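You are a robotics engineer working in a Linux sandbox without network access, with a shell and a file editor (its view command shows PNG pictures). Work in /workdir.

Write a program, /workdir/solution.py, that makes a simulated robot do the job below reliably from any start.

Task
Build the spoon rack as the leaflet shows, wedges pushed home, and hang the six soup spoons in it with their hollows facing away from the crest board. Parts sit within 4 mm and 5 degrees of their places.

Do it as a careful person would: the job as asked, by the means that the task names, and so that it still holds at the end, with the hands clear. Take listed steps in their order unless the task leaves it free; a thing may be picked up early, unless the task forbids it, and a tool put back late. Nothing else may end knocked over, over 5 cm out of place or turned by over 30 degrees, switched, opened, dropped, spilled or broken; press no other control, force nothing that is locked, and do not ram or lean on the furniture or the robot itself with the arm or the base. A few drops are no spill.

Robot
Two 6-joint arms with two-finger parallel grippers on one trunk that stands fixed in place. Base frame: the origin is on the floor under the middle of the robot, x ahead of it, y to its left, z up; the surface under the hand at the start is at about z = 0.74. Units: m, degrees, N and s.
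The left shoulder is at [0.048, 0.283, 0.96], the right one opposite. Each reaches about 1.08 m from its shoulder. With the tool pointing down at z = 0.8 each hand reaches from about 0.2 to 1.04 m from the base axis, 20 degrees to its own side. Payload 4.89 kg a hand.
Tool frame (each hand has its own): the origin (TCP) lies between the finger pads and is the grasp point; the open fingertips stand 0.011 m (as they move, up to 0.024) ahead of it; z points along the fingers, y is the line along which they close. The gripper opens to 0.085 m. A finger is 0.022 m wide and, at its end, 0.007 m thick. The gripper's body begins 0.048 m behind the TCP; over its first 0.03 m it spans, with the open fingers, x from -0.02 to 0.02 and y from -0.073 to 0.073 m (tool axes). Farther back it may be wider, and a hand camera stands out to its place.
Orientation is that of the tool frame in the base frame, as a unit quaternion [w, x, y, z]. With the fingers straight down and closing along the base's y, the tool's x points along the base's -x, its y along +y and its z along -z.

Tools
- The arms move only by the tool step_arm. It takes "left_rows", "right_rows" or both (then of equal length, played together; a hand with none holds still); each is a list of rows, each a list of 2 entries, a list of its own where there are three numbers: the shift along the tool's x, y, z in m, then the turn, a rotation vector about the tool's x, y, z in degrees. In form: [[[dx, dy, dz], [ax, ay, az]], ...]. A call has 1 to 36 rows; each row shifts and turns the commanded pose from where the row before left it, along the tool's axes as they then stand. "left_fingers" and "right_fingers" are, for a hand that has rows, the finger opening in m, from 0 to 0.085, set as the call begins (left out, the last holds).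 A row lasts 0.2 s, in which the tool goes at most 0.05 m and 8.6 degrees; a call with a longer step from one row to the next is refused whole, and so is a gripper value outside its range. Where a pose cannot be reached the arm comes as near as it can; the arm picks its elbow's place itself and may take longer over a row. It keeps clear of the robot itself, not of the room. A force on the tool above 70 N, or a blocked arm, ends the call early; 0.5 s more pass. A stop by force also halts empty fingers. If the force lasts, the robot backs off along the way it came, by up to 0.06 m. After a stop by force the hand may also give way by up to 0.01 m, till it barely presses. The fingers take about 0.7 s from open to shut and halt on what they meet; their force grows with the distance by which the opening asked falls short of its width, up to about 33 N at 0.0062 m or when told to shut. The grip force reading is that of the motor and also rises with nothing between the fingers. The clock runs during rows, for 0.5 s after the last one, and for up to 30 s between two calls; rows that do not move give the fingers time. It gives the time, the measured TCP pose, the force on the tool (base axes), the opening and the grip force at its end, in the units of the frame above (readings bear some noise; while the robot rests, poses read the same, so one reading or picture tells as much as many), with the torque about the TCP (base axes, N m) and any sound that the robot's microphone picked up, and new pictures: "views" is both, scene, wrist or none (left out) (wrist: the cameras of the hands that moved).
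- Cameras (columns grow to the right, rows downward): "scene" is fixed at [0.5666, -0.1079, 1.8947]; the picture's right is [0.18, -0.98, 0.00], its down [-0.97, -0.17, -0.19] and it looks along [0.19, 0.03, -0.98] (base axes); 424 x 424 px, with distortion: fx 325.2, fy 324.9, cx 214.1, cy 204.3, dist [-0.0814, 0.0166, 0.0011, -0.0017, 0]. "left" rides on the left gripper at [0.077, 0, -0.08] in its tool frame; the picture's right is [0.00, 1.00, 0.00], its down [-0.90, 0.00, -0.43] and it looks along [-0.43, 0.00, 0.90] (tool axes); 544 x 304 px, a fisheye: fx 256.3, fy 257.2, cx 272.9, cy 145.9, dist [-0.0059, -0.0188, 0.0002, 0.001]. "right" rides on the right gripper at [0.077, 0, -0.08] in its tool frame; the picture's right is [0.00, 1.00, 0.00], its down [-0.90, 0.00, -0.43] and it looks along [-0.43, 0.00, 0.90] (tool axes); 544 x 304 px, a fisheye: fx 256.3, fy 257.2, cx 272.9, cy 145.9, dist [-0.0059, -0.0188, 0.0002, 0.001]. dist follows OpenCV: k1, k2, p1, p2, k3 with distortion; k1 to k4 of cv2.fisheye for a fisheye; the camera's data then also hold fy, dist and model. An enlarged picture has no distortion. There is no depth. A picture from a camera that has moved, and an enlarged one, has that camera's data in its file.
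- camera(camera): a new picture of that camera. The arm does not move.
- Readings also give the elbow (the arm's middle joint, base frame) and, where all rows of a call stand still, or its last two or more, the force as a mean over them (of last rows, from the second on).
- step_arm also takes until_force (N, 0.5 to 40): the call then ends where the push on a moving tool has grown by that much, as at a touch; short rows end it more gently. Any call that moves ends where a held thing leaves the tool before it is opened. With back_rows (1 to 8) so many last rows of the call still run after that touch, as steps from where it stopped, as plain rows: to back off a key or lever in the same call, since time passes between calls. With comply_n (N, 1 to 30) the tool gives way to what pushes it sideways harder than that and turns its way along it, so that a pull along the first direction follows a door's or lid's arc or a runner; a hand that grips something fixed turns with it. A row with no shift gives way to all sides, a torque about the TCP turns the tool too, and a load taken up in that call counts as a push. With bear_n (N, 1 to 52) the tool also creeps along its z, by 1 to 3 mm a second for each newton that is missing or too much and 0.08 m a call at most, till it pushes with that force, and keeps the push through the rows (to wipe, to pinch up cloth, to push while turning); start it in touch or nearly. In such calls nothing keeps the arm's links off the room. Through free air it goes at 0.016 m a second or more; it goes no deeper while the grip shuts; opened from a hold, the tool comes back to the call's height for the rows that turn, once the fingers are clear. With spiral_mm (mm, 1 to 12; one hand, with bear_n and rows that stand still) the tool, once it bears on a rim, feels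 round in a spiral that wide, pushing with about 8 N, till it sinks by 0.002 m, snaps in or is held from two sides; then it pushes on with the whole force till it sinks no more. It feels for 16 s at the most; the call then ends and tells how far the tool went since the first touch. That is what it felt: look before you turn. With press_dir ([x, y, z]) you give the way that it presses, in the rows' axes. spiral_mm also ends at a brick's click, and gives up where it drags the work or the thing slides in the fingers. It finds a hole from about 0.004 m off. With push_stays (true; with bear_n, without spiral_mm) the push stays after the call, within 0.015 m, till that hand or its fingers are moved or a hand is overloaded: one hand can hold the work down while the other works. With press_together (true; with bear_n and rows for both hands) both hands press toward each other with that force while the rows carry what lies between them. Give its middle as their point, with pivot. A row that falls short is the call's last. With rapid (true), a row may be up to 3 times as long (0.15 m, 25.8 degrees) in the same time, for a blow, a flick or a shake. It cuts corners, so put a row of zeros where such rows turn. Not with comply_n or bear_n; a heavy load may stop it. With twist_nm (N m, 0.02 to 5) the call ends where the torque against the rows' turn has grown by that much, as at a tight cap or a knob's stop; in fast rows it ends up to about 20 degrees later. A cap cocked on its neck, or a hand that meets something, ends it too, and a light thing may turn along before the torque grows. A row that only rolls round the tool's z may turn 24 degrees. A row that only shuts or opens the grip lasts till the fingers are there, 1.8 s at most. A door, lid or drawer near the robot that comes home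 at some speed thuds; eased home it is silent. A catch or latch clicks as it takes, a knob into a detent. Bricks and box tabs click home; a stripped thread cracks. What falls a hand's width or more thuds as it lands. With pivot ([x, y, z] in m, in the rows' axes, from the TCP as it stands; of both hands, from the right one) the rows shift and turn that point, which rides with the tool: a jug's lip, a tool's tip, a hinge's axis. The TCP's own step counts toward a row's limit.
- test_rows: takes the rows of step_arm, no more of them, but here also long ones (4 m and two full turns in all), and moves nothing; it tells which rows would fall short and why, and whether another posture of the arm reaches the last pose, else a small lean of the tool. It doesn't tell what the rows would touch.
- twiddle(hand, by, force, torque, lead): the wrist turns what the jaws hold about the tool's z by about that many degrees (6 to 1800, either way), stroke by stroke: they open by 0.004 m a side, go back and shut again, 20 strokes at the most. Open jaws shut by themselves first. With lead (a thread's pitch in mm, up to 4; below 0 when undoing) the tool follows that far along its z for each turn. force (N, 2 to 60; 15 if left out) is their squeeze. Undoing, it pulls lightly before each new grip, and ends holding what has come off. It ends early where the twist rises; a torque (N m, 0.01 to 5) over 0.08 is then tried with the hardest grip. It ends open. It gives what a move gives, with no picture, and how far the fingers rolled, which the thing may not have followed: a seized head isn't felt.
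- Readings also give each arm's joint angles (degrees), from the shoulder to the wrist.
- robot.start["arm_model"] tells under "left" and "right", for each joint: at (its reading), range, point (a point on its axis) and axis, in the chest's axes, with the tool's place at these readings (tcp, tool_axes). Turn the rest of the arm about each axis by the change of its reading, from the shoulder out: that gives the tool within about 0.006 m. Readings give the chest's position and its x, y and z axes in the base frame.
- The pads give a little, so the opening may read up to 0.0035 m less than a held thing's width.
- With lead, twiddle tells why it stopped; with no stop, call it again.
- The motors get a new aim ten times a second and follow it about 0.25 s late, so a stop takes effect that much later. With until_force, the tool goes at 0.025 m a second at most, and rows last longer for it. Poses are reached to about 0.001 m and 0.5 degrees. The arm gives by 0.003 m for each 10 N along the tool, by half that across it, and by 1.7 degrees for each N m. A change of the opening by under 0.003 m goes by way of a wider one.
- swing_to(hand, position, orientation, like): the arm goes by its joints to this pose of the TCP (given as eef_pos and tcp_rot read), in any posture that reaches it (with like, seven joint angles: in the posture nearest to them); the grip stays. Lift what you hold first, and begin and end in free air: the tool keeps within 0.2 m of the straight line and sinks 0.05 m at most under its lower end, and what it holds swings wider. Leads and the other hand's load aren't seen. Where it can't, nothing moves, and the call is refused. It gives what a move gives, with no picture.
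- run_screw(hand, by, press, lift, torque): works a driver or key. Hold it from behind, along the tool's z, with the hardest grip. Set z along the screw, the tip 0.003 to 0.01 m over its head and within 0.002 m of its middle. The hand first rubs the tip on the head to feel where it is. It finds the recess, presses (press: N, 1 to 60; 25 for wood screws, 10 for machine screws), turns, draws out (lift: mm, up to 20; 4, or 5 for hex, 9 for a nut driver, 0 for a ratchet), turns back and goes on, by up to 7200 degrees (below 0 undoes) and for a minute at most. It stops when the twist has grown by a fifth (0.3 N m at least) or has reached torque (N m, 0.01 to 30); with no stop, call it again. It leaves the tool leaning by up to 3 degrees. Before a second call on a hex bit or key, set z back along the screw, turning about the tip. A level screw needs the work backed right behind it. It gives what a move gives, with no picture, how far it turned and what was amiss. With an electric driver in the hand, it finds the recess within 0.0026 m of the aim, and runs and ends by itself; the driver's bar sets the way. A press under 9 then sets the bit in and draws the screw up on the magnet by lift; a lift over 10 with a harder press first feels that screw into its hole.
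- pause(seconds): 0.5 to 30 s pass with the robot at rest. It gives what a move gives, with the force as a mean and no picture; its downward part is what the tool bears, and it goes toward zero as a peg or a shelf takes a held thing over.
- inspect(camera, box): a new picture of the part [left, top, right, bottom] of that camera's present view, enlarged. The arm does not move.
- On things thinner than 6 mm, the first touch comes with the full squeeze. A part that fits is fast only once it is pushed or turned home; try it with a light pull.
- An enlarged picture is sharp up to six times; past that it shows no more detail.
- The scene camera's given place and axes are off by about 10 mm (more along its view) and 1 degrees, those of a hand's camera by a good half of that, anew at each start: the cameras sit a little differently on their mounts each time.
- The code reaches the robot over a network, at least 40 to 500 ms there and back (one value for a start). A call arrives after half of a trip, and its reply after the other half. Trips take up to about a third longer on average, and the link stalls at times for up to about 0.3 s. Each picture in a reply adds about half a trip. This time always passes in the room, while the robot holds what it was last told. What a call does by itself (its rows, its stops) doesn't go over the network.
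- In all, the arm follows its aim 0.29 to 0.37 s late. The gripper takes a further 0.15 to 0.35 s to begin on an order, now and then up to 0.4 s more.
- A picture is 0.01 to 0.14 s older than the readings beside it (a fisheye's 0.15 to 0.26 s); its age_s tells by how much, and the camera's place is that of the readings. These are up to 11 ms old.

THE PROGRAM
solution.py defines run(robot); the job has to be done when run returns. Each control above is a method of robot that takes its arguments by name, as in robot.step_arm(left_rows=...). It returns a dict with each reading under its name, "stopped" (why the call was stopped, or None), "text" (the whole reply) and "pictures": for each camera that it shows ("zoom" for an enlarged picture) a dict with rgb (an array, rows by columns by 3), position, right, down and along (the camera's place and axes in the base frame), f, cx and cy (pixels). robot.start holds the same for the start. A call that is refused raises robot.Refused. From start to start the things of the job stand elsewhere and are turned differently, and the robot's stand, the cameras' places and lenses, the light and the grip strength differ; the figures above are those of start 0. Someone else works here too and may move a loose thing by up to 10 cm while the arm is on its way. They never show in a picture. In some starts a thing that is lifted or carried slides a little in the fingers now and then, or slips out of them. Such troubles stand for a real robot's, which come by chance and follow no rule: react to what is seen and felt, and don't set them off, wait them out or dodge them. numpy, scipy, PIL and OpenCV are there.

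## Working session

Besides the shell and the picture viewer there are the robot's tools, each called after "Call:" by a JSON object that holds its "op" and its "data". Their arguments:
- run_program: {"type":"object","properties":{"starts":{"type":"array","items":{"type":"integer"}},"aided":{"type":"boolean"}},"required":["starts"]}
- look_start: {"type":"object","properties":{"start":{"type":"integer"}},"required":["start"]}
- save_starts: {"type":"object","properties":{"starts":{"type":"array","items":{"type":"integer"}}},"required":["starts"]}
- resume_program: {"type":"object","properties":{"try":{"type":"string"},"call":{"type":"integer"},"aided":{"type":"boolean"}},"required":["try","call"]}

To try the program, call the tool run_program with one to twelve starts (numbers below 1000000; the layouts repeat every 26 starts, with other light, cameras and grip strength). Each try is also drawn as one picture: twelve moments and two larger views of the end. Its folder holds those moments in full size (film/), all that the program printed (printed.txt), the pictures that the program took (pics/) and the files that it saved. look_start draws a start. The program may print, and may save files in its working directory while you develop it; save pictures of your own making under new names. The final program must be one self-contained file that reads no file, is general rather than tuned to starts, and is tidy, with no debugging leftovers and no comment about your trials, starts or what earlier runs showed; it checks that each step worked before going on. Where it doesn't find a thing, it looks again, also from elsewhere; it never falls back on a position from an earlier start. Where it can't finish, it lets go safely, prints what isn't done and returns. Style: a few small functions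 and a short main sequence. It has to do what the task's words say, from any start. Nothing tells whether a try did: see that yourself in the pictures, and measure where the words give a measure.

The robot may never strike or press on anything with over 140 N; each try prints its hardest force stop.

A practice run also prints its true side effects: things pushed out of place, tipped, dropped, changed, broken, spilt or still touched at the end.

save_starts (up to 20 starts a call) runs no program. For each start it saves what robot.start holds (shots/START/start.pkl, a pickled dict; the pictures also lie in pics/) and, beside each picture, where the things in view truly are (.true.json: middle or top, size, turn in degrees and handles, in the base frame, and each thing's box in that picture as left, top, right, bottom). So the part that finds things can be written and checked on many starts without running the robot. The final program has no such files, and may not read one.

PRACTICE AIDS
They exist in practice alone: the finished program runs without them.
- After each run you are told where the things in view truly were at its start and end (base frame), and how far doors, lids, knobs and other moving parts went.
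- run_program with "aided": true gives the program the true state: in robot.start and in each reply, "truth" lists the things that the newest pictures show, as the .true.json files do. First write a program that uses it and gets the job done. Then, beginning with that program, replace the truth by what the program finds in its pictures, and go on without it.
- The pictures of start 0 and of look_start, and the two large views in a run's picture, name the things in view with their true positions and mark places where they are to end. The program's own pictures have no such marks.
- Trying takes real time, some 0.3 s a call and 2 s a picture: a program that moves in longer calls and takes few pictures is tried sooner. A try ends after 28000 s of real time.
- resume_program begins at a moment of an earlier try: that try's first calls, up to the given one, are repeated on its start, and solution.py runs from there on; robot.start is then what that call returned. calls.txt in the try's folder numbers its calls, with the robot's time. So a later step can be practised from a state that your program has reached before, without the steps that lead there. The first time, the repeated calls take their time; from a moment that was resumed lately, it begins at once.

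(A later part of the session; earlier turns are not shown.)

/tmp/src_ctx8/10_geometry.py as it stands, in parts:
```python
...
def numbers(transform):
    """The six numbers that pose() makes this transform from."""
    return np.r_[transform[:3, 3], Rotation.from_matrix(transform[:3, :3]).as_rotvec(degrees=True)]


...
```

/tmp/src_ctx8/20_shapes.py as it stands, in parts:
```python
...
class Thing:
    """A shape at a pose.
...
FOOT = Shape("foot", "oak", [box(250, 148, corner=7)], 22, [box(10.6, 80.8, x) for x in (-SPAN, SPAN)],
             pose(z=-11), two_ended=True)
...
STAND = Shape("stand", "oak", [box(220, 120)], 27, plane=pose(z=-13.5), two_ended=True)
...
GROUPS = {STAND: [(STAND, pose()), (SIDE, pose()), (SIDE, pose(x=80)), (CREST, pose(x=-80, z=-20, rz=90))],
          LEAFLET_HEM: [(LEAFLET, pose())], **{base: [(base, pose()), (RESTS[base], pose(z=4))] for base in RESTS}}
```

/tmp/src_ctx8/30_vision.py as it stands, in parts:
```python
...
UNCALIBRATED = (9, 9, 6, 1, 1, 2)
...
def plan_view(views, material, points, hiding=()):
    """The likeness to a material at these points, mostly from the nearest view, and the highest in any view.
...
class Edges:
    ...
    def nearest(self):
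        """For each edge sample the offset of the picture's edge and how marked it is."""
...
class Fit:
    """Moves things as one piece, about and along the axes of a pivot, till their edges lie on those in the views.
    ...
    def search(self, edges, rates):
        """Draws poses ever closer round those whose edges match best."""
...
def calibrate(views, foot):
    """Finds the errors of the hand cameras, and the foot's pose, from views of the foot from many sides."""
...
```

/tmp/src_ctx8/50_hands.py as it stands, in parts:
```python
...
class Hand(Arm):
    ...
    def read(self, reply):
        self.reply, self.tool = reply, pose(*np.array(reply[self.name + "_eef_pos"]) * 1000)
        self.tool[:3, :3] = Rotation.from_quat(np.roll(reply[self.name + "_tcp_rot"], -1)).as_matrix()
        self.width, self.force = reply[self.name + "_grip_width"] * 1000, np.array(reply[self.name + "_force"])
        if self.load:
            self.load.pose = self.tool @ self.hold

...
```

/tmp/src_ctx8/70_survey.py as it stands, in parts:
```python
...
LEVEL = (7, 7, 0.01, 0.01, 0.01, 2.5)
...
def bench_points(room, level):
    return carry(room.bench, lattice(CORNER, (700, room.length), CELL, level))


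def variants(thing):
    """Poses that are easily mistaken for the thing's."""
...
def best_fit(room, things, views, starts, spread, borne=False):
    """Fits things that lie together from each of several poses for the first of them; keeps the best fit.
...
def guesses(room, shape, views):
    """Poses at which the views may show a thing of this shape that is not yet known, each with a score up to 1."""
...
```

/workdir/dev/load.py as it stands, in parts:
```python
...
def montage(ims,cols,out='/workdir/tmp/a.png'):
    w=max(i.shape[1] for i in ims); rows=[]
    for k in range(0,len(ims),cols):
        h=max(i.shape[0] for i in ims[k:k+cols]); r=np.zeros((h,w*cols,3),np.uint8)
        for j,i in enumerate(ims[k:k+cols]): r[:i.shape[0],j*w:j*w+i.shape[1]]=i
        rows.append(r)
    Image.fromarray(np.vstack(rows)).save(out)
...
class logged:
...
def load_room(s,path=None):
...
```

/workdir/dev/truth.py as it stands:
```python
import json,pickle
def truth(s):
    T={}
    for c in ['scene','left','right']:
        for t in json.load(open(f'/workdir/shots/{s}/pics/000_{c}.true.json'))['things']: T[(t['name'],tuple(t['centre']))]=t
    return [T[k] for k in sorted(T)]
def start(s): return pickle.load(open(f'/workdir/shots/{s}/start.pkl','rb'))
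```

```bash
cd /workdir; cat src/80_tasks.py src/90_main.py; cat dev/debug.py dev/build.sh dev/sum.py dev/fake.py
```

```text
# ---------------------------------------------------------------- handling a part

def fit_loose(room, thing, views, starts, spread):
    """Fits a loose part; one that seems to lie level on the bench or on a rest's rails is laid quite flat there."""
    spoon = thing.shape.bowl > 0
    fit = best_fit(room, [thing], views, starts, spread, spoon)
    height = thing.shape.thick / 2 + 14 * (spoon and thing.centre[2] > BENCH + 16)
    favour = 0.2 - 0.02 * abs(thing.centre[2] - BENCH - height) - 0.008 * tilt(thing.pose)
    if favour > 0.02:
        level = best_fit(room, [thing], views, [flat(thing.pose, height)], np.array(LEVEL) / 4, spoon)
        fit = level if level.merit + favour > fit.merit else fit
        fit.place(fit.state)
    if spoon:
        thing.pose = shifted(thing.pose, -Z * np.clip(afloat(room, thing), -1.5, 2))
    thing.awry = spoon and abs(roll(thing.pose)) > 12
    return fit


def locate(room, thing, hands):
    """Looks at a thing from two sides and corrects its pose; returns the views."""
    views, known = [], thing.pose
    for _ in range(2):
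        views.append(look_at(hands, thing.centre, 130 + thing.shape.radius, views))
    if thing in room.rack:
        fit = Fit(room.rack, views, LEVEL, room.things)
    elif thing in room.stock:
        Fit(room.stocked(), views, LEVEL, room.things)
        known, fit = thing.pose, Fit([thing], views, (0.5, 0.5, 0.3, 0.3, 0.3, 0.3), room.things)
    else:
        for base, rails in zip(room.things, room.things[1:]):
            if base.shape in RESTS and base.distance(thing.centre) < 100:
                Fit([base, rails], views, GUESSES[base.shape][1], room.things)
        fit = fit_loose(room, thing, views, variants(thing), GUESSES[thing.shape][1])
    if fit.support < (0.42 if thing.shape.bowl else 0.5):
        thing.pose = known
        raise Trouble(f"the {thing.shape.name} is not where it was")
    return views


def grasp(room, move, views):
    """Shuts the fingers on a thing, after a last look from close by."""
    hand, thing, grip = move.hand, move.thing, move.grip
    hand.go(thing.pose @ grip.pose @ pose(z=-BACK), grip.opening)
    view = hand.look()
    last = Fit([Thing(thing.shape, thing.pose)], [view], (1, 1, 1, 0.7, 0.7, 0.7), room.without(thing))
    if last.seen > 10 and last.support < 0.3:
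        raise Trouble(f"the {thing.shape.name} has been moved")
    if thing in room.rack:
        Fit([thing], views + [view], np.array(LEVEL) / 6, room.things)
    elif thing not in room.stock:
        fit_loose(room, thing, views + [view], [thing.pose], [1.5] * 6)
    goal = thing.pose @ grip.pose
    hand.settle(goal @ pose(z=-14), 0.5 if thing.shape is FOOT else 1, pose(z=20))
    if not hand.shift(goal[:3, 2] * 14, 3, until_force=5):
        hand.settle(goal, 1, pose(z=20))
    miss = numbers(inv(goal) @ hand.tool)
    if miss[2] > -3.5:
        hand.grip(0)
    if miss[2] <= -3.5 or not -5 < hand.width - grip.width < (9 if grip.rough else 4):
        room.misses.append(goal)
        hand.release(grip.opening)
        raise Trouble(f"the fingers did not get hold of the {thing.shape.name}")
    hand.load, hand.grasp, hand.hold = thing, grip, inv(grip.hold @ pose(miss[0], 0, miss[2], ry=miss[4]))
    thing.origin, thing.awry = thing.pose, thing.awry or grip.rough


def take(room, plan, move):
    """Takes a thing up, unless it is held already; plan gives the move anew once the thing has been looked at."""
    thing, views = move.thing, []
    if thing not in room.loads():
        views = locate(room, thing, [move.hand] if np.isfinite(move.cost) else room.working())
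        move = plan(thing)
    if np.isinf(move.cost):
        raise Trouble(f"no grip brings the {thing.shape.name} nearer to its place")
    if views:
        grasp(room, move, views)
        move.hand.shift(LIFT, 6)
    return move


def put_down(hand, target):
    """Lowers the load at a pose till it is borne, and lets go."""
    thing, goal = hand.load, target @ inv(hand.hold)
    hand.go(shifted(goal, LIFT))
    hand.shift(-12 * Z)
    hand.shift(Z * (goal[2, 3] - hand.tool[2, 3] - 2), 2, until_force=3)
    hand.release(hand.grasp.width + 22)
    thing.pose, thing.awry, thing.relays = target, False, thing.relays + 1


def check_hold(room, hand, view):
    """Corrects the load's pose in the hand from a view of it; a board seen edge on must clearly have slid."""
    thing, fits = hand.load, []
    for spread in ((2, 0.4, 2, 1.5, 2.5, 1.5), (5, 0.6, 5, 2, 9, 2)):
        thing.pose = hand.tool @ hand.hold
        fits.append(Fit([thing], [view], spread, room.things, hand.tool))
    fit = fits[1] if fits[1].support > fits[0].support + 0.12 else fits[0]
    fit.place(fit.state)
    if fit.support > 0.5 and (thing.shape in LOOSE or norm(fit.state) > 4):
        hand.hold = inv(hand.tool) @ thing.pose
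    thing.pose = hand.tool @ hand.hold


def check_rack(room, views, spread):
    """Corrects the rack's pose from views of it."""
    boards = [thing for thing in room.rack if thing.shape not in SMALL]
    fit = Fit(boards, views, np.array(LEVEL) * spread / LEVEL[0], room.things)
    if fit.seen > 30 and fit.support < 0.33:
        fit.place(np.zeros(6))
        raise Trouble("the rack is not where it was")
    for thing in room.rack:
        thing.pose = thing.pose if thing in boards else fit.motion @ thing.pose


def seated_tool(room, move, hold, shift):
    """The tool's pose with the move's part, so held, at this shift from where it is to be let go."""
    return room.rack[0].pose @ pose(*shift) @ move.seat.release @ move.target @ inv(hold)


def peck(room, move, along, across):
    """Pushes the load at its seat's opening, shifted so far along and across the pads; tells whether it went in."""
    hand, seat = move.hand, move.seat
    goal, out = seated_tool(room, move, hand.hold, 0 * Z), room.rack[0].pose[:3, :3] @ seat.out
    aside = 3 * Z if seat.shape is WEDGE else np.cross(goal[:3, 1], out) * along
    points = carry(hand.hold, seat.shape.balls[:, :3])
    lead = points @ goal[:3, :3].T @ out
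    tip = pose(*points[lead < lead.min() + 1].mean(0))
    hand.settle(shifted(goal, out * (seat.depth + 7) + aside + goal[:3, 1] * across), tip=tip)
    if seat.shape is WEDGE:
        hand.shift(-6 * Z, 0.5, until_force=1.5)
    hand.shift(-out * (seat.depth + 7 + seat.beyond), 2, until_force=seat.force)
    left = (hand.tool - goal)[:3, 3] @ out
    if left > 8:
        hand.shift(out * (seat.depth + 12 - left), 6)
    return left <= 8


def insert(room, move):
    """Brings the load into its seat, feeling for the opening if it does not go in at once, and lets go."""
    hand, thing, seat = move.hand, move.thing, move.seat
    hand.go(seated_tool(room, move, hand.hold, seat.stage))
    for index, shifts in enumerate(seat.pecks):
        if index % 4 == 0 or seat.shape is SHELF:
            view = hand.look()
            check_hold(room, hand, view)
            check_rack(room, [view], 1.5)
        if peck(room, move, *shifts):
            break
    else:
        hand.shift(room.rack[0].pose[:3, :3] @ (seat.stage - seat.out * (seat.depth + 12)))
        thing.awry = seat.shape in LOOSE
        raise Trouble(f"{seat.name} did not go in")
    hand.load, thing.pose, thing.seat = None, room.rack[0].pose @ seat.pose @ move.target, seat
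    room.rack.append(thing)
    if seat.shape is WEDGE:
        hand.grip(move.grip.width + 10)
        push_home(room, move, 27)
    else:
        hand.release(move.grip.opening if seat.shape.bowl else move.grip.width + 10)


def push_home(room, move, distance):
    """Pushes on a part in its seat with the shut fingers, from this distance, till it is tight."""
    hand, out = move.hand, room.rack[0].pose[:3, :3] @ move.seat.out
    hand.settle(seated_tool(room, move, inv(move.grip.hold), distance * move.seat.out + 1.5 * Z), 1, pose(z=20))
    hand.grip(0)
    hand.shift(-distance * out, 1, until_force=4 if move.seat.shape is WEDGE else 20)
    hand.shift(12 * out, 4)
    hand.shift(-BACK * hand.aim[:3, 2], 10)


# ---------------------------------------------------------------- checking the work

def at_home(room, thing, views):
    """Whether a part is all the way in its seat, by these views and as many more as it takes to tell."""
    spread = (3, 3, 4, 6, 3, 3) if thing.shape.bowl else (4, 1, 1, 1, 1, 2) if thing.shape is WEDGE else (2, 2, 2, 1, 1, 1)
    for more in range(4):
        for _ in range(max(2 - len(views), more > 0)):
            views.append(look_at(room.working(), thing.centre, 230, views[-3:]))
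            check_rack(room, views[-2:], 3)
        pivot = shifted(room.rack[0].pose, thing.centre - room.rack[0].pose[:3, 3])
        fit = Fit([Thing(thing.shape, thing.pose)], views[-2:], spread, room.without(thing), pivot)
        home = thing.shape.bowl > 0 or fit.state[:3] @ thing.seat.out < 2.2
        if fit.support > 0.5 and (home and fit.seen > 35 or more > 1):
            return home
    room.rack.remove(thing)
    thing.pose, thing.seat = thing.origin, None
    raise Trouble(f"the {thing.shape.name} is not in its place")


def verify(room, thing, views):
    """Checks by eye that a part is in its seat, and pushes it home again if it stands out."""
    seat, distance = thing.seat, 34 if thing.shape is WEDGE else 70
    for _ in range(3):
        if at_home(room, thing, views):
            return
        costs = GRIPS[seat.shape].costs + seating(room, room.without(thing), seat, room.rack[0].pose)
        move = Move(room, thing, costs, seat.shape.turns, seat)
        if np.isfinite(move.cost):
            move.hand.go(seated_tool(room, move, inv(move.grip.hold), distance * seat.out + 25 * Z), 20)
            push_home(room, move, distance)
        views.clear()
    print(f"{seat.name} may not be quite home")


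def review(room, offset=0):
    """Looks the whole bench over again and finds the rack, the stand and the loose parts anew."""
    views = overview(room, offset)
    for group in (room.rack, room.stocked()):
        starts = [group[0].pose]
        if Fit(group, nearest(views, group[0], 4), LEVEL, room.things).support < 0.45:
            room.things = room.without(*group)
            starts += [where @ turn for _, where in guesses(room, group[0].shape, views)[:3] for turn in FOOT.turns]
            room.things += group
            best_fit(room, group, nearest(views, group[0], 4), starts, LEVEL)
    take_stock(room, views)


# ---------------------------------------------------------------- the steps of the job

def move_aside(room, thing, things):
    """Lays a small part down at a spot that is free among these things, if it can be got there."""
    plan = functools.partial(relay_move, room, next(seat for seat in SEATS if seat.shape is thing.shape), things)
    move = plan(thing)
    if np.isfinite(move.cost):
        move = take(room, plan, move)
        put_down(move.hand, move.target)


def drag(room, way):
    """Drags the foot along as much of the way as one grip on the strip beside a slot allows."""
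    foot, known = room.rack[0], GRIPS[FOOT]
    costs = np.maximum.accumulate(strains(room, room.without(foot), FOOT, way[:, None] @ known.poses, LIFT)) + known.costs
    count = np.isfinite(costs).any((1, 2)).sum()
    if count < 2:
        raise Trouble("the foot cannot be dragged")
    move = Move(room, foot, costs[count - 1:count], way[count - 1:])
    hand = move.hand
    grasp(room, move, locate(room, foot, [hand]))
    tools = [hand.aim, *way[1:count] @ inv(hand.hold) @ inv(hand.tool) @ hand.aim]
    hand.follow([tool for a, b in zip(tools, tools[1:]) for tool in between(a, b, 7, 2.5)])
    hand.release(move.grip.opening)
    locate(room, foot, [hand])


def place_foot(room):
    """Gets the foot to where all seats can be reached, with no small part in its way or shut in by the rack."""
    for _ in range(4):
        room.rack[0].pose = facing(room, room.rack[0].pose)
        way = way_to_site(room)
        passing = [Thing(FOOT, where) for where in way]
        things = built(facing(room, way[-1])) + passing + room.without(room.rack[0])
        swept = floor_plan(room, passing, False)
        for thing in sorted(small_things(room), key=lambda thing: thing not in room.loads()):
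            blocking = len(way) > 1 and floor_gaps(room, swept, thing.shape, thing.pose) < 8
            shut_in = taking(room, things, thing).min() > 3 + taking(room, room.things, thing).min()
            if blocking or shut_in or thing in room.loads():
                move_aside(room, thing, things)
        if len(way) == 1:
            break
        drag(room, way)
    room.rack[0].pose = facing(room, room.rack[0].pose)


def empty_seats(room, seats):
    return [seat for seat in seats if all(thing.seat is not seat for thing in room.rack)]


def fill(room, seat):
    """Brings a part into a seat, by way of free spots on the bench if need be."""
    for _ in range(4):
        parts = room.loads() or [thing for thing in room.things if thing.shape is seat.shape and not thing.seat]
        if not parts:
            raise Trouble(f"{seat.name} was not found")
        move = take(room, functools.partial(best_move, room, seat), best_move(room, seat, *parts))
        if move.seat:
            insert(room, move)
            return verify(room, move.thing, [move.hand.look()])
        put_down(move.hand, move.target)
    raise Trouble(f"{seat.name} could not be brought within reach")


def build(room, seats):
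    """Fills those of these seats that are empty, then checks all that is in the rack once more."""
    for seat in empty_seats(room, seats):
        fill(room, seat)
    views = []
    for thing in room.rack[1:]:
        verify(room, thing, views)


def persist(room, step, *arguments):
    """Does a step; after trouble, looks the bench over and takes the step up again, six times at most for one part."""
    setbacks = []
    while True:
        try:
            if setbacks:
                review(room, (0, 120, 250)[len(setbacks) % 3])
            return step(room, *arguments)
        except Trouble as trouble:
            setbacks.append(len(room.rack))
            if setbacks.count(len(room.rack)) > 6:
                raise
            print(f"{trouble}; looking again")


def finish(room):
    """Puts back what is still held, draws the hands clear and tells what is not done."""
    for hand in sorted(room.hands, key=Hand.resting):
        try:
            if hand.load:
                put_down(hand, hand.load.origin)
            hand.go(hand.rest)
        except (Trouble, hand.robot.Refused) as trouble:
            print(trouble)
    missing = [seat.name for seat in empty_seats(room, SEATS)]
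    print("not in the rack: " + ", ".join(missing) if missing else "the rack is built and the spoons hang in it")
def run(robot):
    room = Room(robot)
    try:
        explore(room, robot.start["pictures"])
        persist(room, place_foot)
        persist(room, build, SEATS[:4])
        persist(room, review)
        persist(room, build, SEATS[:8])
        persist(room, build, SEATS)
    except (Trouble, robot.Refused) as trouble:
        print("giving up:", trouble)
    finish(room)
import pickle, time as _time, traceback
np.set_printoptions(precision=1, suppress=True, linewidth=220)
LOG, PK = open("log.txt", "w"), open("log.pkl", "wb")
STATE = dict(room=None, calls=0, views=0)
def say(*a): LOG.write(" ".join(str(x) for x in a) + "\n"); LOG.flush()
def keep(**d): pickle.dump(d, PK); PK.flush()
SH = {"rack foot": FOOT, "rack side": SIDE, "rack shelf": SHELF, "wedge": WEDGE, "crest board": CREST, "short cherry soup spoon": SHORT_SPOON, "long ash soup spoon": LONG_SPOON}
def sname(shape): return shape.name + ("%d" % shape.high[1] if shape in UNDERLAYS else "")
def gname(g): return 'w%.0f at%s lean%.0f tw%.0f bank%d cam%s' % (g.width, (g.hold[:3, 3] + g.hold[:3, 2] * fingertip(g.width)).round().astype(int), tilt(g.hold @ pose(rx=180)), abs(numbers(g.pose @ inv(g.hold))[5]), g.bank, g.hold[:2, 0].round())
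_step = Hand.follow
def _logged(self, poses, opening=None, **options):
    STATE["room"] = self.room; STATE["calls"] += (len(poses) + 35) // 36
    try: return _step(self, poses, opening, **options)
    finally:
        if options.get("views") is None:
            say("    ", self.name[0], "#%d t%.0f" % (STATE["calls"], self.reply["time_s"]), "n%d" % len(poses), "" if opening is None else "open %.1f" % opening, options or "", "at", self.tool[:3, 3],
                "err", self.tool[:3, 3] - self.aim[:3, 3], "%.1f" % apart(self.tool, self.aim)[1], "F", self.force, "w%.1f" % self.width,
                (self.reply["stopped"] or "")[:70], [l for l in self.reply["text"].split("\n") if "out of reach" in l] or "", self.reply.get("sound") or "")
Hand.follow = _logged
_view = Hand.view
def _viewed(self, picture):
    view = _view(self, picture)
    view.truth = self.reply.get("truth"); view.index = STATE["views"]; STATE["views"] += 1
    keep(picture=dict(picture, rgb=cv2.imencode(".png", picture["rgb"])[1]), tcp=view.tool[:3, 3], hand=self.name, width=self.width, bench=self.lens.bench, error=self.lens.error, truth=view.truth,
         poses=[(sname(t.shape), t.pose) for t in self.room.things], load=self.load and self.room.things.index(self.load), frame=self.room.bench, length=self.room.length)
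    return view
Hand.view = _viewed
def true_of(thing, views):
    found = [t for v in views[-1:] for t in (getattr(v, "truth", None) or []) if SH.get(t["name"]) is thing.shape]
    if not found: return ""
    t = min(found, key=lambda t: norm(np.array(t["centre"]) * 1000 - thing.centre))
    turn = (t["yaw"] - yaw(thing.pose) + 90) % 180 - 90
    return "TRUE-belief %s yaw %.1f tilt %.0f/%.0f" % (np.array(t["centre"]) * 1000 - thing.centre, turn, t["tilt"], tilt(thing.pose))
_fit = Fit.__init__
def _fitted(self, things, views, *a, **k):
    _fit(self, things, views, *a, **k)
    if STATE.get("verbose"):
        t = things[0]
        say("   fit", t.shape.name + "+" * (len(things) > 1), [getattr(v, "index", -1) for v in views], "sup %.2f seen %.0f" % (self.support, self.seen), self.state, true_of(t, views),
            "roll %.0f afloat %.1f" % (roll(t.pose), afloat(STATE["room"], t)) if t.shape.bowl and tilt(t.pose) < 70 else "")
        keep(index=getattr(views[-1], "index", -1), fitted=[(sname(t.shape), t.pose) for t in things])
Fit.__init__ = _fitted
def _wrap(name, describe=lambda *a: "", verbose=None):
    inner = globals()[name]
    def outer(*a, **k):
        say("==" if name in ("fill", "place_foot", "review", "build") else " -", name, describe(*a), "#%d cpu%.0f" % (STATE["calls"], _time.process_time()))
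        before = STATE.get("verbose")
        if verbose is not None: STATE["verbose"] = verbose
        try: return inner(*a, **k)
        except Trouble as e:
            if name in ("build", "place_foot", "review"): say("!! TROUBLE", e)
            raise
        finally:
            STATE["verbose"] = before
            if name == "review": save_room(a[0], "room_review%d.pkl" % STATE["calls"]); say("  found", " ".join("%s%s" % (t.shape.name[:2], t.centre.round().astype(int)) for t in a[0].things if t.shape in LOOSE and not t.seat))
    globals()[name] = outer
_wrap("fill", lambda room, seat: "%d %s" % (SEATS.index(seat), seat.name), True)
_wrap("place_foot", verbose=True); _wrap("build", verbose=True); _wrap("review", verbose=False)
_wrap("locate", lambda room, thing, hand: "%s %s" % (thing.shape.name, thing.centre))
_wrap("grasp", lambda room, m, v: "%s %s %s cost %.1f %s" % (m.thing.shape.name, m.hand.name, gname(m.grip), m.cost, "to seat" if m.seat else "to %s" % numbers(m.target)[[0, 1, 5]]))
_wrap("verify", lambda room, t, v: t.shape.name); _wrap("peck", lambda room, m, a, b: "%s %s" % (a, b))
for _n in ("insert", "put_down", "drag", "push_home", "finish"): _wrap(_n)
def rack_truth(views, shape):
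    T = views and views[-1].truth or []
    foot = [t for t in T if t["name"] == "rack foot"]
    if not foot: return
    room = STATE["room"]; site = min((pose(*np.array(foot[0]["centre"]) * 1000 + 11 * Z, rz=foot[0]["yaw"] + a) for a in (0, 180)), key=lambda p: apart(p, room.rack[0].pose)[1])
    say("  TRUE rack:", " ".join("%s%s y%.0f t%.0f" % (t["name"].split()[-1][:2], carry(inv(site), np.array(t["centre"]) * 1000), (t["yaw"] - yaw(site) + 180) % 360 - 180, t["tilt"]) for t in T if SH.get(t["name"]) is shape and t["centre"][2] > 0.8 and abs(carry(inv(site), np.array(t["centre"]) * 1000)[0]) < 150))
_verify = verify
def verify(room, thing, views):
    try: return _verify(room, thing, views)
    finally: rack_truth(views, thing.shape)
def save_room(room, name):
    pickle.dump(dict(bench=room.bench, length=room.length, clutter=room.layers[1][0].values < 0, things=[(sname(t.shape), t.pose) for t in room.things], seats=[SEATS.index(t.seat) if t.seat else None for t in room.things], ready=[h.lens.calibrated for h in room.hands]), open(name, "wb"))
_explore = explore
def explore(room, pictures):
    _explore(room, pictures); save_room(room, "room.pkl")
    say("explored", [(t.shape.name[:2]) for t in room.things], [(h.lens.calibrated, h.lens.error) for h in room.hands])
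_run = run
def run(robot):
    try: _run(robot)
    except Exception as e:
        say("!! ENDED", traceback.format_exc()); print("ENDED", repr(e)[:200])
    finally: say("end cpu%.0f" % _time.process_time())
SKIP = set()
_empty = empty_seats
def empty_seats(room, seats): return [s for s in _empty(room, seats) if s not in SKIP]
def persist(room, step, *arguments):
    setbacks = []
    while True:
        try:
            if setbacks: review(room, (0, 120, 250)[len(setbacks) % 3])
            return step(room, *arguments)
        except Trouble as trouble:
            setbacks.append((len(room.rack), len(SKIP)))
            if setbacks.count(setbacks[-1]) > 3:
                seat = (empty_seats(room, arguments[0]) + [None])[0] if arguments else None
                if not seat or seat.shape not in SMALL or room.loads() or len(SKIP) > 1: raise
                SKIP.add(seat); say("!! SKIPPED", seat.name)
#!/bin/bash
# usage: dev/build.sh [extra files...]
cd /workdir; python - "$@" <<'P'
import glob,sys
parts=[open(f).read().strip('\n') for f in sorted(glob.glob('src/*.py'))+sys.argv[1:]]
open('solution.py','w').write('\n\n\n'.join(parts)+'\n')
P
python -m py_compile solution.py && wc -l solution.py; rm -rf __pycache__
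# compact summary of run logs: python dev/sum.py 017 [starts]
import sys,glob,re
for d in sorted(glob.glob('/workdir/runs/%s_start*'%sys.argv[1]),key=lambda d:int(d.split('start')[-1])):
    s=d.split('start')[-1]
    if sys.argv[2:] and s not in sys.argv[2:]: continue
    try: L=open(d+'/log.txt').read().split('\n')
    except OSError: continue
    out=[]; k=0; last={}; t=0; prev=''
    for l in L:
        m=re.search(r' t(\d+) n',l); t=m.group(1) if m else t
        if l.startswith('== fill'): out.append(' '+l.split()[2]+':')
        elif l.startswith('== review'): out.append('(rev)')
        elif l.startswith(' - grasp'):
            m=re.search(r'(left|right) w(\d+).*lean(\d+) tw(\d+) bank(-?\d+).*cost (\S+) to (seat)?',l); out.append('%s%s%s%s%s'%(m.group(1)[0].upper(),m.group(3),'t' if m.group(4)!='0' else '','b' if m.group(5)!='0' else '','' if m.group(7) else '>'))
        elif l.startswith(' - insert'): k=0
        elif l.startswith(' - peck'): k+=1; out.append('+' if k>1 else '')
        elif l.startswith(' - push_home') and not prev.startswith(' - peck'): out.append('^')
        elif l.startswith('!!'): out.append('['+re.sub(r'\b(the|TROUBLE|cherry|ash|spoon) ?','',l[3:])[:38]+']')
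        elif 'TRUE rack' in l:
            for p in re.findall(r'(\w\w)\[([^\]]*)\] y(\S+) t(\d+)',l):
                x,y,z=map(float,p[1].split()); last[p[0],round(x/50),round(y/25)]=(x,y,z,int(p[3]))
        if l.startswith(' - '): prev=l
        if 'out of reach' in l and l.startswith('    '): out.append('{reach}')
        if 'thud' in l: out.append('{thud}')
    print(s,'t=%s'%t,''.join(out),L[-2][:12] if len(L)>1 else '')
    print('    we',[(abs(v[0]),v[3]) for k,v in last.items() if k[0]=='we'],'sp',[(int(v[2]),v[3]-90) for k,v in last.items() if k[0]=='sp'])
# kinematic fake robot for offline tests of the planning: no physics, pictures are those of the start
class Fake:
    class Refused(Exception): pass
    def __init__(self, s):
        self.start = start(s); self.start["truth"] = truth(s); self.state = dict(self.start); self.rows = 0; self.calls = 0
    def step_arm(self, **kw):
        self.calls += 1
        for n in ("left", "right"):
            if n + "_rows" in kw:
                T = pose(*np.array(self.state[n + "_eef_pos"]) * 1000); T[:3, :3] = Rotation.from_quat(np.roll(self.state[n + "_tcp_rot"], -1)).as_matrix()
                assert len(kw[n + "_rows"]) <= 36
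                for d, a in kw[n + "_rows"]:
                    assert norm(d) <= .05 and norm(a) <= 8.6, (d, a)
                    T = T @ pose(*np.array(d) * 1000, *a); self.rows += 1
                self.state[n + "_eef_pos"] = (T[:3, 3] / 1000).tolist(); self.state[n + "_tcp_rot"] = np.roll(Rotation.from_matrix(T[:3, :3]).as_quat(), 1).tolist()
                if n + "_fingers" in kw: self.state[n + "_grip_width"] = kw[n + "_fingers"]
                c = T @ MOUNT; p = dict(self.start["pictures"][n]); p.update(position=(c[:3, 3] / 1000).tolist(), right=c[:3, 0], down=c[:3, 1], along=c[:3, 2])
                self.state["pictures"] = {n: p}
        self.state["time_s"] = self.rows * .2 + self.calls * .8; self.state["stopped"] = None; self.state["text"] = ""
        return dict(self.state)
```

```bash
cd /workdir; cat dev/load.py; cat tmp/d1.py; ls runs | tail -15; df -h /workdir /tmp | cat; free -m
```

```text
import glob,sys
sys.path.insert(0,'/workdir/dev')
for _f in sorted(glob.glob('/workdir/src/*.py')): exec(compile(open(_f).read(),_f,'exec'))
from truth import *
from PIL import Image
import time
np.set_printoptions(precision=2,suppress=True,linewidth=170)
SH={'rack foot':FOOT,'rack side':SIDE,'rack shelf':SHELF,'wedge':WEDGE,'crest board':CREST,'short cherry soup spoon':SHORT_SPOON,'long ash soup spoon':LONG_SPOON}
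def true_things(T):
    out=[]
    for t in T:
        s=SH[t['name']]; c=np.array(t['centre'])*1000
        a=t['yaw']+(180 if s in(WEDGE,LONG_SPOON,SHORT_SPOON) else 0)
        th=Thing(s,pose(*c,rz=a)@pose(*-s.centre)); th.tilt=t['tilt']; out.append(th)
    return out
def draw(view,things,others=(),scale=1,colour=(255,0,255)):
    im=cv2.resize(view.picture['rgb'],None,fx=scale,fy=scale,interpolation=cv2.INTER_CUBIC)
    for t in things:
        e=Edges(view,[t],[o for o in list(things)+list(others) if o is not t],2)
        for p in e.pixels: cv2.circle(im,tuple(np.rint(((p+.5)*scale-.5)*16).astype(int)),10,colour,-1,cv2.LINE_AA,4)
    return im
def montage(ims,cols,out='/workdir/tmp/a.png'):
    w=max(i.shape[1] for i in ims); rows=[]
    for k in range(0,len(ims),cols):
        h=max(i.shape[0] for i in ims[k:k+cols]); r=np.zeros((h,w*cols,3),np.uint8)
        for j,i in enumerate(ims[k:k+cols]): r[:i.shape[0],j*w:j*w+i.shape[1]]=i
        rows.append(r)
    Image.fromarray(np.vstack(rows)).save(out)
import pickle
NAMES={s.name:s for s in (FOOT,SIDE,SHELF,WEDGE,CREST,LONG_SPOON,SHORT_SPOON,STAND)}
NAMES.update({s.name+"%d"%s.high[1]:s for s in UNDERLAYS})
class _L: pass
def records(run):
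    f=open(glob.glob(f'/workdir/runs/{run}/log.pkl')[0],'rb'); R=[]
    while True:
        try: R.append(pickle.load(f))
        except Exception: break
    if 'views' in R[0]: return R[0]['views']
    V=[r for r in R if 'picture' in r]
    for r in R:
        if 'index' in r: V[r['index']].setdefault('fitted',[]).extend(r['fitted'])
    return V
class logged:
    def __init__(self,run): self.R=records(run); self.C={}
    def __len__(self): return len(self.R)
    def __getitem__(self,i):
        if isinstance(i,slice): return [self[k] for k in range(len(self.R))[i]]
        if i not in self.C:
            v=self.R[i]; l=_L(); l.bench=v['bench']; l.error=v['error']; p=dict(v['picture'])
            if p['rgb'].ndim<3: p['rgb']=cv2.imdecode(p['rgb'],1)
            w=View(p,l,v['tcp'],gripper_balls(v['width'])[:-4]) if v['hand']!='scene' else View(p,l)
            w.things=[Thing(NAMES[n],p) for n,p in v['poses'] if n in NAMES]; w.truth=v['truth']; w.hand=v['hand']; w.fitted=[Thing(NAMES[n],p) for n,p in v.get('fitted',[])]; w.load=v.get('load'); w.index=i; w.frame=v.get('frame'); self.C[i]=w
        return self.C[i]
def survey_log(run, calibrated=True):
    D=pickle.load(open(glob.glob(f'/workdir/runs/{run}/log.pkl')[0],'rb')); lenses={}; V=[]
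    for v in D['views']:
        if v['hand'] not in lenses:
            l=lenses[v['hand']]=_L(); l.bench=v['bench']; l.true=[w['error'] for w in D['views'] if w['hand']==v['hand']][-1]
            l.error=l.true.copy() if calibrated else np.zeros(7)
        w=View(v['picture'],lenses[v['hand']],v['tcp'],gripper_balls(v['width'])[:-4]); w.hand=v['hand']; w.truth=v['truth']; w.index=len(V)
        w.things=[Thing(NAMES[n],p) for n,p in v['poses'] if n in NAMES]; V.append(w)
    room=Room.__new__(Room); room.things=[]; room.layers=[]; room.hands=[]; room.bench=D['bench']
    return room,V
S12=[0,1,2,3,5,6,7,8,13,15,16,22]
exec(open('/workdir/dev/fake.py').read())
NAMES[LEAFLET.name]=LEAFLET
def load_room(s,path=None):
    D=pickle.load(open(path or f'/workdir/tmp/room{s}.pkl','rb')); room=Room(Fake(s)); room.bench,room.length,room.wall=D['bench'],D['length'],-30
    room.layers=[blanket(265)]
    for hand in room.hands: hand.withdraw(); hand.lens.calibrated=not(s in(1,16) and hand.name=='right')
    room.wall=30; room.things=[Thing(NAMES[n],p) for n,p in D['things']]
    room.rack=[t for t in room.things if t.shape is FOOT]; room.stock=[t for t in room.things if t.shape in (STAND,SIDE,CREST)]
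    room.layers=[blanket(130,room.length),(Field(D['clutter'],CORNER,CELL),11)]
    for t,k in zip(room.things,D.get('seats',[])):
        if k is not None: t.seat=SEATS[k]; room.rack.append(t)
    return room
def blame(room,hand,tool,opening,skip):
    j=hand.joints(tool); sl=hand.slack(j)
    if sl<2: return -100+sl,'reach j%d'%np.argmin(np.minimum(j-LIMITS[:,0],LIMITS[:,1]-j))+'=%.0f'%j[np.argmin(np.minimum(j-LIMITS[:,0],LIMITS[:,1]-j))]
    b=hand.balls(j,gripper_balls(opening)); loc=carry(inv(room.bench),b[:,:3]); c={'bench':loc[:,2],'wall':loc[:,1]+room.wall}
    for k,(f,h) in enumerate(room.layers): c['layer%d'%k]=extruded(f(loc),loc[:,2]-h)
    for k,t in enumerate(room.things):
        if t not in skip: c[t.shape.name+str(k)]=t.distance(b[:,:3])
    for o in room.hands:
        if o is not hand:
            idle=o.balls(o.joints(o.rest),gripper_balls(85)); idle=idle[idle[:,3]>20]; c['other arm']=(spatial.distance.cdist(b[:,:3],idle[:,:3])-idle[:,3]).min(1)-15
    n=min(c,key=lambda n:(c[n]-b[:,3]).min()); g=c[n]-b[:,3]; i=g.argmin()
    return g[i],'%s ball%d(r%.0f) sl%.0f'%(n,i,b[i,3],sl)
def why(room,shape,place,lift,skip,top=3):
    out=[]; G=GRIPS[shape]
    for hand in room.hands:
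        for g in G.each:
            t=place@g.pose; r=[blame(room,hand,x,g.opening,skip) for x in (t,t@pose(z=-BACK),shifted(t,lift))]
            k=int(np.argmin([r[0][0],r[1][0]-6,r[2][0]-6])); out.append((r[k][0]-6*(k>0),'%s %s k%d %s'%(hand.name[0],gname(g),k,r[k][1])))
    return ' | '.join('%.0f %s'%o for o in sorted(out,reverse=True)[:top])
def gname(g): return 'w%.0f at%s lean%.0f tw%.0f b%d'%(g.width,(g.hold[:3,3]+g.hold[:3,2]*fingertip(g.width)).round().astype(int),tilt(g.hold@pose(rx=180)),abs(numbers(g.pose@inv(g.hold))[5]),g.bank)
def topview(room,extra=()):
    im=np.dstack([(room.layers[1][0].values<0)*120]*3).astype(np.uint8)
    for t,col in [(t,(255,100,0)) for t in room.things]+list(extra):
        for p in (carry(inv(room.bench)@t.pose,t.shape.points)[:,:2]-CORNER)/CELL: cv2.circle(im,tuple(p.astype(int)),0,col,-1)
    im=cv2.copyMakeBorder(im,0,max(0,600-im.shape[0]),0,0,0)[:600]
    return np.ascontiguousarray(im.transpose(1,0,2)[::-1,::-1])
# dry run of the whole plan with perfect perception on a kinematic fake robot
exec(open('/workdir/dev/load.py').read())
class Fit:
    def __init__(s,*a,**k): s.support=s.merit=1; s.seen=100; s.motion=np.eye(4); s.state=np.zeros(6)
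    def place(s,x): pass
def best_fit(room,things,views,starts,spread,borne=False):
    things[0].pose=starts[0]
    return Fit()
def review(room,offset=0): pass
Hand.view=lambda self,p: type('V',(),dict(eye=carry(self.tool,MOUNT[:3,3]),tool=self.tool))
_grasp=grasp
def grasp(room,move,views):
    g=move.hand.grip; move.hand.grip=lambda o: g(o or move.grip.width)
    print('   %s %s %s %.1f %s'%(move.thing.shape.name[:7],move.hand.name[0],gname(move.grip),move.cost,'seat' if move.seat else 'to %s'%numbers(move.target)[[0,1,5]].round()),flush=True) if VERB else OUT.append('%s%s%.0f%s'%(move.thing.shape.name[:2],move.hand.name[0].upper(),move.cost,'' if move.seat else '>'))
    _grasp(room,move,views); del move.hand.grip
_fill=fill
def fill(room,seat):
    try: _fill(room,seat)
    except Trouble as e:
        OUT.append('[%s]'%e)
        for h in room.hands: h.load=None
        if any(t.seat is seat for t in room.rack): return
        for t in room.things:
            if t.shape is seat.shape and not t.seat: t.pose=room.rack[0].pose@seat.pose; t.seat=seat; room.rack.append(t); break
def persist(room,step,*a):
    try: step(room,*a)
    except Trouble as e: OUT.append('[%s]'%e)
VERB=sys.argv[1]=='v'
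for s in map(int,sys.argv[2:]):
    room=load_room(s); OUT=[]; t0=time.time(); explore=lambda *a: None; Room0=Room; Room=lambda r: room
    run(room.hands[0].robot); Room=Room0; print(s,'sim%.0f cpu%.0f'%(room.hands[0].robot.state['time_s'],time.time()-t0),' '.join(OUT),flush=True)
017_start23
017_start4
017_start9
018_start11
018_start13
018_start16
018_start19
018_start2
018_start24
018_start25
018_start3
018_start5
018_start6
018_start7
018_start8
Filesystem      Size  Used Avail Use% Mounted on
/dev/vda        252G  3.2G   79G   4% /
/dev/vda        252G  3.2G   79G   4% /
               total        used        free      shared  buff/cache   available
Mem:            3987         384        3459          13         370        3603
Swap:              0           0           0
```

```bash
cd /workdir
python - <<'P'
import glob,re
for d in sorted(glob.glob('runs/01[578]_start*')):
    try: L=open(d+'/log.txt').read().split('\n')
    except OSError: continue
    n=sum(l.startswith(' - grasp') and 'foot' not in l for l in L); out=[]
    for i,l in enumerate(L):
        if l.startswith('!!') and 'slipped' in l:
            j=max(k for k in range(i) if L[k].startswith(' - grasp'))
            M=[x for x in L[j:i] if re.match(r'\s+[lr] #',x)]
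            g=max(k for k,x in enumerate(M) if 'open 0.0' in x)
            f=lambda x:(int(re.search(r' t(\d+)',x).group(1)),re.search(r' n(\d+)',x).group(1),re.search(r'at (\[[^\]]*\])',x).group(1),re.search(r' w(-?[\d.]+)',x).group(1))
            t0=f(M[g])[0]
            out.append('   '+L[j][9:60]+' | '+' '.join('+%d n%s z%s w%s'%(f(x)[0]-t0,f(x)[1],f(x)[2].strip('[]').split()[2],f(x)[3]) for x in M[g:][:5]))
    if n: print(d[5:],'grasps',n); print('\n'.join(out)) if out else 0
P
```

```text
015_start0 grasps 27
   short cherry spoon right w21 at[44  0 -2] lean12 tw | +0 n1 z781.1 w18.8 +2 n6 z815.6 w18.8 +8 n29 z992.5 w0.0
   short cherry spoon right w23 at[43  0  3] lean40 tw | +0 n1 z769.2 w22.2 +3 n6 z802.8 w22.2 +7 n38 z1003.6 w0.1
015_start5 grasps 4
   shelf right w44 at[ 0  0 -4] lean0 tw0 cam[-1.  0.] | +0 n1 z777.4 w43.9 +3 n6 z811.1 w0.0
017_start10 grasps 4
017_start11 grasps 6
017_start12 grasps 8
   shelf right w44 at[ 0  0 -3] lean10 tw0 cam[1. 0.]  | +0 n1 z763.5 w44.1 +3 n6 z796.7 w0.0
   shelf right w44 at[ 0  0 -3] lean10 tw0 cam[-1.  0. | +0 n1 z765. w43.9 +3 n6 z799.6 w0.1
017_start17 grasps 18
017_start18 grasps 22
   short cherry spoon left w23 at[43  0  2] lean40 tw0 | +0 n1 z766. w22.4 +3 n6 z799.7 w0.0
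017_start19 grasps 4
017_start21 grasps 16
017_start4 grasps 5
017_start9 grasps 20
018_start13 grasps 4
018_start16 grasps 19
   wedge left w13 at[-20   0  -2] lean10 tw0 bank0 cam | +0 n1 z767.6 w14.4 +2 n6 z801.9 w14.4 +8 n1 z1014.6 w28.7 +8 n27 z1014.6 w28.7
   wedge left w13 at[-18   0   0] lean20 tw0 bank0 cam | +0 n1 z767.7 w14.6 +2 n6 z801.4 w14.6 +9 n1 z1159.4 w28.6 +9 n32 z1159.4 w28.6
018_start24 grasps 4
   shelf right w44 at[ 0  0 -5] lean0 tw0 bank0 cam[-1 | +0 n1 z776.1 w44.2 +2 n6 z809.8 w44.2 +11 n1 z1004.2 w58.4 +11 n31 z1004.2 w58.4
018_start25 grasps 20
018_start3 grasps 25
   wedge left w13 at[-15   0   3] lean40 tw0 bank0 cam | +0 n1 z767.3 w14.4 +3 n6 z802.3 w14.4 +9 n1 z942.1 w28.5 +9 n22 z942.1 w28.5
   wedge left w48 at[ 0  2 -1] lean24 tw0 bank0 cam[ 0 | +0 n1 z764.7 w48.5 +2 n6 z798.9 w48.5 +12 n1 z798.4 w61.8 +12 n25 z798.4 w61.8
   wedge right w13 at[-20   0  -2] lean10 tw0 bank0 ca | +0 n1 z767. w11.9 +3 n6 z800.5 w11.9 +9 n26 z951.8 w11.9 +12 n3 z943.1 w11.9 +13 n1 z942.3 w11.9
018_start5 grasps 4
   shelf right w44 at[22  0 -5] lean0 tw0 bank0 cam[-1 | +0 n1 z775.5 w43.8 +2 n6 z809.1 w43.8 +10 n29 z935.2 w43.8 +16 n15 z1054.6 w43.8 +20 n6 z1056.6 w43.8
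018_start6 grasps 1
018_start7 grasps 25
   wedge left w13 at[-17   0   2] lean30 tw0 bank0 cam | +0 n1 z767.7 w14.3 +2 n6 z802.6 w14.3 +7 n1 z927.4 w29.0 +7 n27 z927.4 w29.0
   long ash spoon right w25 at[46  0 -5] lean0 tw0 ban | +0 n1 z778.5 w24.8 +3 n6 z812.9 w24.8 +8 n1 z919.4 w41.3 +8 n25 z919.4 w41.3
```

```bash
cd /workdir; cat tmp/b1.py | head -30; cat tmp/b2.py; cat runs/018_start5/calls.txt | head -5; ls runs/018_start5
```

```text
exec(open('/workdir/dev/load.py').read())
V=logged('018_start11'); room=load_room(11); h=room.hands[0]; o=room.hands[1]
for v in V[9:]: print(v.index,v.hand,v.tool[:3,3],h.joints(v.tool))
room.layers=[blanket(130,room.length),blanket(45)]; room.things=[t for t in room.things if t.shape not in (*LOOSE,*UNDERLAYS)]
close=[v for v in V[9:] if v.hand=='left']; h.aim=close[-1].tool
for c,_,tool in sorted(vantages(h,room.rack[0].centre,250,close,75),key=lambda o:o[0])[:2]:
    j=h.joints(tool); b=h.balls(j,gripper_balls(85)); d=spatial.distance.cdist(b[:,:3],o.idle[:,:3])-o.idle[:,3]-b[:,3:]
    print(c,tool[:3,3],tool[:3,2],j,'other',d.min(),np.unravel_index(d.argmin(),d.shape),o.joints(o.rest))
    d=spatial.distance.cdist(b[21:,:3],b[:13,:3])-b[:13,3]-b[21:,3:]; print('self',d.min(),np.unravel_index(d.argmin(),d.shape),len(b)-21)
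exec(open('/workdir/dev/load.py').read())
V=logged('018_start19'); room=load_room(19); room.things=[]; room.bench=V[5].frame; room.length=1400
views=V[2:9]; print(numbers(room.bench),[v.lens.bench for v in V[:2]])
im=plan_view(views,'oak',bench_points(room,22),[])[0]
for score,where in guesses(room,FOOT,views)[:5]:
    t=Thing(FOOT,where); f=best_fit(room,[t],nearest(views,t,1),[where],UNCALIBRATED); print('%.2f %.2f'%(score,f.support),numbers(where),f.seen)
ims=[v.picture['rgb'] for v in views[2:6]]+[np.dstack([np.uint8(np.clip(im,0,1)*255).T[::-1,::-1][:304,100:644]]*3)]
V=logged('018_start2'); ims+=[v.picture['rgb'] for v in V[2:9]]
montage(ims,3)
1 4.4 s step_arm
2 7.2 s step_arm
3 9.8 s step_arm
4 10.9 s step_arm
5 14.0 s step_arm
calls.txt
film
film.png
log.pkl
log.txt
pics
printed.txt
room.pkl
room_review102.pkl
room_review117.pkl
room_review136.pkl
room_review201.pkl
room_review219.pkl
room_review301.pkl
room_review85.pkl
solution.py
```

```bash
cd /workdir; export OMP_NUM_THREADS=1 OPENBLAS_NUM_THREADS=1; cat > tmp/b3.py <<'E'
exec(open('/workdir/dev/load.py').read())
V=logged('018_start2'); print(len(V)); 
for v in V[:12]: print(v.index,v.hand,v.tool[:3,3],v.lens.error,numbers(v.frame)[[0,1,5]],[(t.shape.name,numbers(t.pose)) for t in v.things][:2])
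print([(t['name'],t['centre'],t['yaw']) for t in truth(2) if t['name'] in('rack foot','rack side','crest board')])
E
python tmp/b3.py; cat runs/018_start2/printed.txt | tail -5
```

```text
23
0 left [ 555.4   76.3 1070.7] [0. 0. 0. 0. 0. 0. 0.] [0. 0. 0.] []
1 right [ 507.1 -315.5 1020.2] [0. 0. 0. 0. 0. 0. 0.] [0. 0. 0.] []
2 right [ 711.3 -497.6 1056.1] [0. 0. 0. 0. 0. 0. 0.] [ 635. -670.    0.] []
3 right [ 943.2 -386.2 1052.8] [0. 0. 0. 0. 0. 0. 0.] [ 635. -670.    0.] []
4 right [ 779.5 -286.9 1059.5] [0. 0. 0. 0. 0. 0. 0.] [ 635. -670.    0.] []
5 right [ 962.3 -130.4 1052.5] [0. 0. 0. 0. 0. 0. 0.] [ 635. -670.    0.] []
6 right [ 803.1    2.3 1058. ] [0. 0. 0. 0. 0. 0. 0.] [ 635. -670.    0.] []
7 left [ 946.3  263.6 1052.5] [0. 0. 0. 0. 0. 0. 0.] [ 635. -670.    0.] []
8 left [ 799.6  412.  1064.6] [0. 0. 0. 0. 0. 0. 0.] [ 635. -670.    0.] []
9 right [ 834.4 -495.3 1057.7] [ -1.06  -1.65 -14.06  -0.16   0.32  -0.73  -0.04] [ 640. -670.    0.] [('foot', array([1011.43,  -29.88,  762.  ,    0.  ,    0.  ,    2.14]))]
10 right [ 861.6 -400.3 1060. ] [ -1.06  -1.65 -14.06  -0.16   0.32  -0.73  -0.04] [ 640. -670.    0.] [('foot', array([1011.43,  -29.88,  762.  ,    0.  ,    0.  ,    2.14]))]
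11 right [ 873.6 -274.4 1060.4] [ -1.06  -1.65 -14.06  -0.16   0.32  -0.73  -0.04] [ 640. -670.    0.] [('foot', array([1011.43,  -29.88,  762.  ,    0.  ,    0.  ,    2.14]))]
[('crest board', [0.879, 0.264, 0.791], 5.0), ('rack foot', [1.012, -0.03, 0.751], -178.0), ('rack side', [0.888, 0.184, 0.852], -85.0), ('rack side', [0.895, 0.104, 0.852], -85.0)]
giving up: the stand was not found
not in the rack: a side, a side, the lower shelf, the upper shelf, a wedge, a wedge, a wedge, a wedge, the crest board, a long spoon, a long spoon, a long spoon, a short spoon, a short spoon, a short spoon
```

```bash
cd /workdir; export OMP_NUM_THREADS=1 OPENBLAS_NUM_THREADS=1; cat > tmp/b3.py <<'E'
exec(open('/workdir/dev/load.py').read())
V=logged('018_start2'); room=load_room(2); room.things=[]; room.bench=V[9].frame; room.length=1400
L={}
for v in V[:]: v.lens=L.setdefault(v.hand,v.lens)
views=V[2:9]; foot=Thing(FOOT,V[9].things[0].pose)
for v in views:
    t=Thing(FOOT,foot.pose); f=Fit([t],[v],UNCALIBRATED); print(v.index,v.hand,'%.2f %.0f'%(f.support,f.seen),f.state)
print(calibrate(views,foot),[(k,l.error) for k,l in L.items()]); room.things=[foot]
for vs in (views,V[2:16]):
  for score,where in guesses(room,STAND,vs)[:5]:
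    things=[Thing(part, where @ offset) for part, offset in GROUPS[STAND]]
    f=best_fit(room,things,nearest(vs,things[0],3),variants(things[0]),LEVEL); print('%.2f %.2f'%(score,f.support),numbers(where),numbers(things[0].pose),f.seen,[v.index for v in nearest(vs,things[0],3)])
pts=bench_points(room,27); image=plan_view(views,'oak',pts,room.things)[0]; green = plan_view(views, "bench", bench_points(room, 0), room.things)[1]
image = np.where(green < 0, -1, np.sqrt((1 - green) * np.maximum(image, 0)))
montage([np.dstack([np.uint8(np.clip(image,0,1)*255).T[::-1,::-1][:,100:644]]*3)]+[v.picture['rgb'] for v in V[5:9]],3)
E
python tmp/b3.py
```

```text
2 right 0.00 0 [0. 0. 0. 0. 0. 0.]
3 right 0.89 124 [ 6.24 -2.44 -5.87  0.71  0.28 -0.58]
4 right 0.69 202 [  3.3   13.26 -11.27   0.07   0.32  -0.45]
5 right 0.77 305 [  3.64   4.9  -12.62   0.25   0.13  -0.78]
6 right 0.87 128 [ -2.84   1.86 -11.08  -0.08  -1.6   -1.08]
7 left 0.67 169 [ 1.24 -1.35 -1.5  -0.48  0.07 -0.3 ]
8 left 0.58 127 [ -2.51 -14.98   2.69   0.76   0.08   0.08]
0.2561505612816422 [('left', array([-41.73,   1.21,  30.85,   1.18,   2.2 ,   1.37,   0.15])), ('right', array([ -9.02, -11.74,  -3.2 ,  -0.11,   0.89,   0.62,  -2.75]))]
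0.53 0.43 [906. 176. 767.   0.   0.  92.] [898.68 181.1  767.     0.    -0.   -86.71] 1658.4173537780052 [7, 8, 6]
0.44 0.36 [1144. -472.  767.    0.    0.   92.] [1146.34 -467.05  767.     -0.     -0.    -89.93] 850.5974328697368 [3, 5, 4]
0.44 0.31 [ 722. -180.  767.    0.    0.   88.] [ 722.48 -190.19  767.      0.      0.    -91.8 ] 1627.355293705999 [4, 6, 5]
0.43 0.31 [ 724. -132.  767.    0.    0.   88.] [ 724.22 -131.17  767.      0.      0.    -91.49] 1520.8779023200918 [6, 4, 5]
0.31 0.26 [944. 134. 767.   0.   0.   4.] [ 942.39  134.07  767.     -0.     -0.   -174.54] 1451.4416198038157 [7, 6, 8]
0.61 0.35 [912. 174. 767.   0.   0.  92.] [914.36 168.44 767.    -0.     0.   -86.11] 1681.1985663517348 [7, 14, 15]
0.47 0.36 [1150. -472.  767.    0.    0.  100.] [1146.69 -478.78  767.      0.     -0.    -80.47] 1258.3870990418986 [3, 11, 5]
0.46 0.33 [ 718. -180.  767.    0.    0.   88.] [ 720.92 -186.02  767.      0.     -0.    -91.01] 1775.5982244460056 [12, 4, 13]
0.42 0.33 [ 718. -134.  767.    0.    0.   92.] [ 720.93 -132.95  767.     -0.     -0.    -89.18] 1891.4227943973958 [12, 13, 6]
0.38 0.30 [ 718. -108.  767.    0.    0.   92.] [ 720.34 -109.8   767.     -0.      0.    -89.46] 1864.7678199292013 [13, 6, 12]
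```

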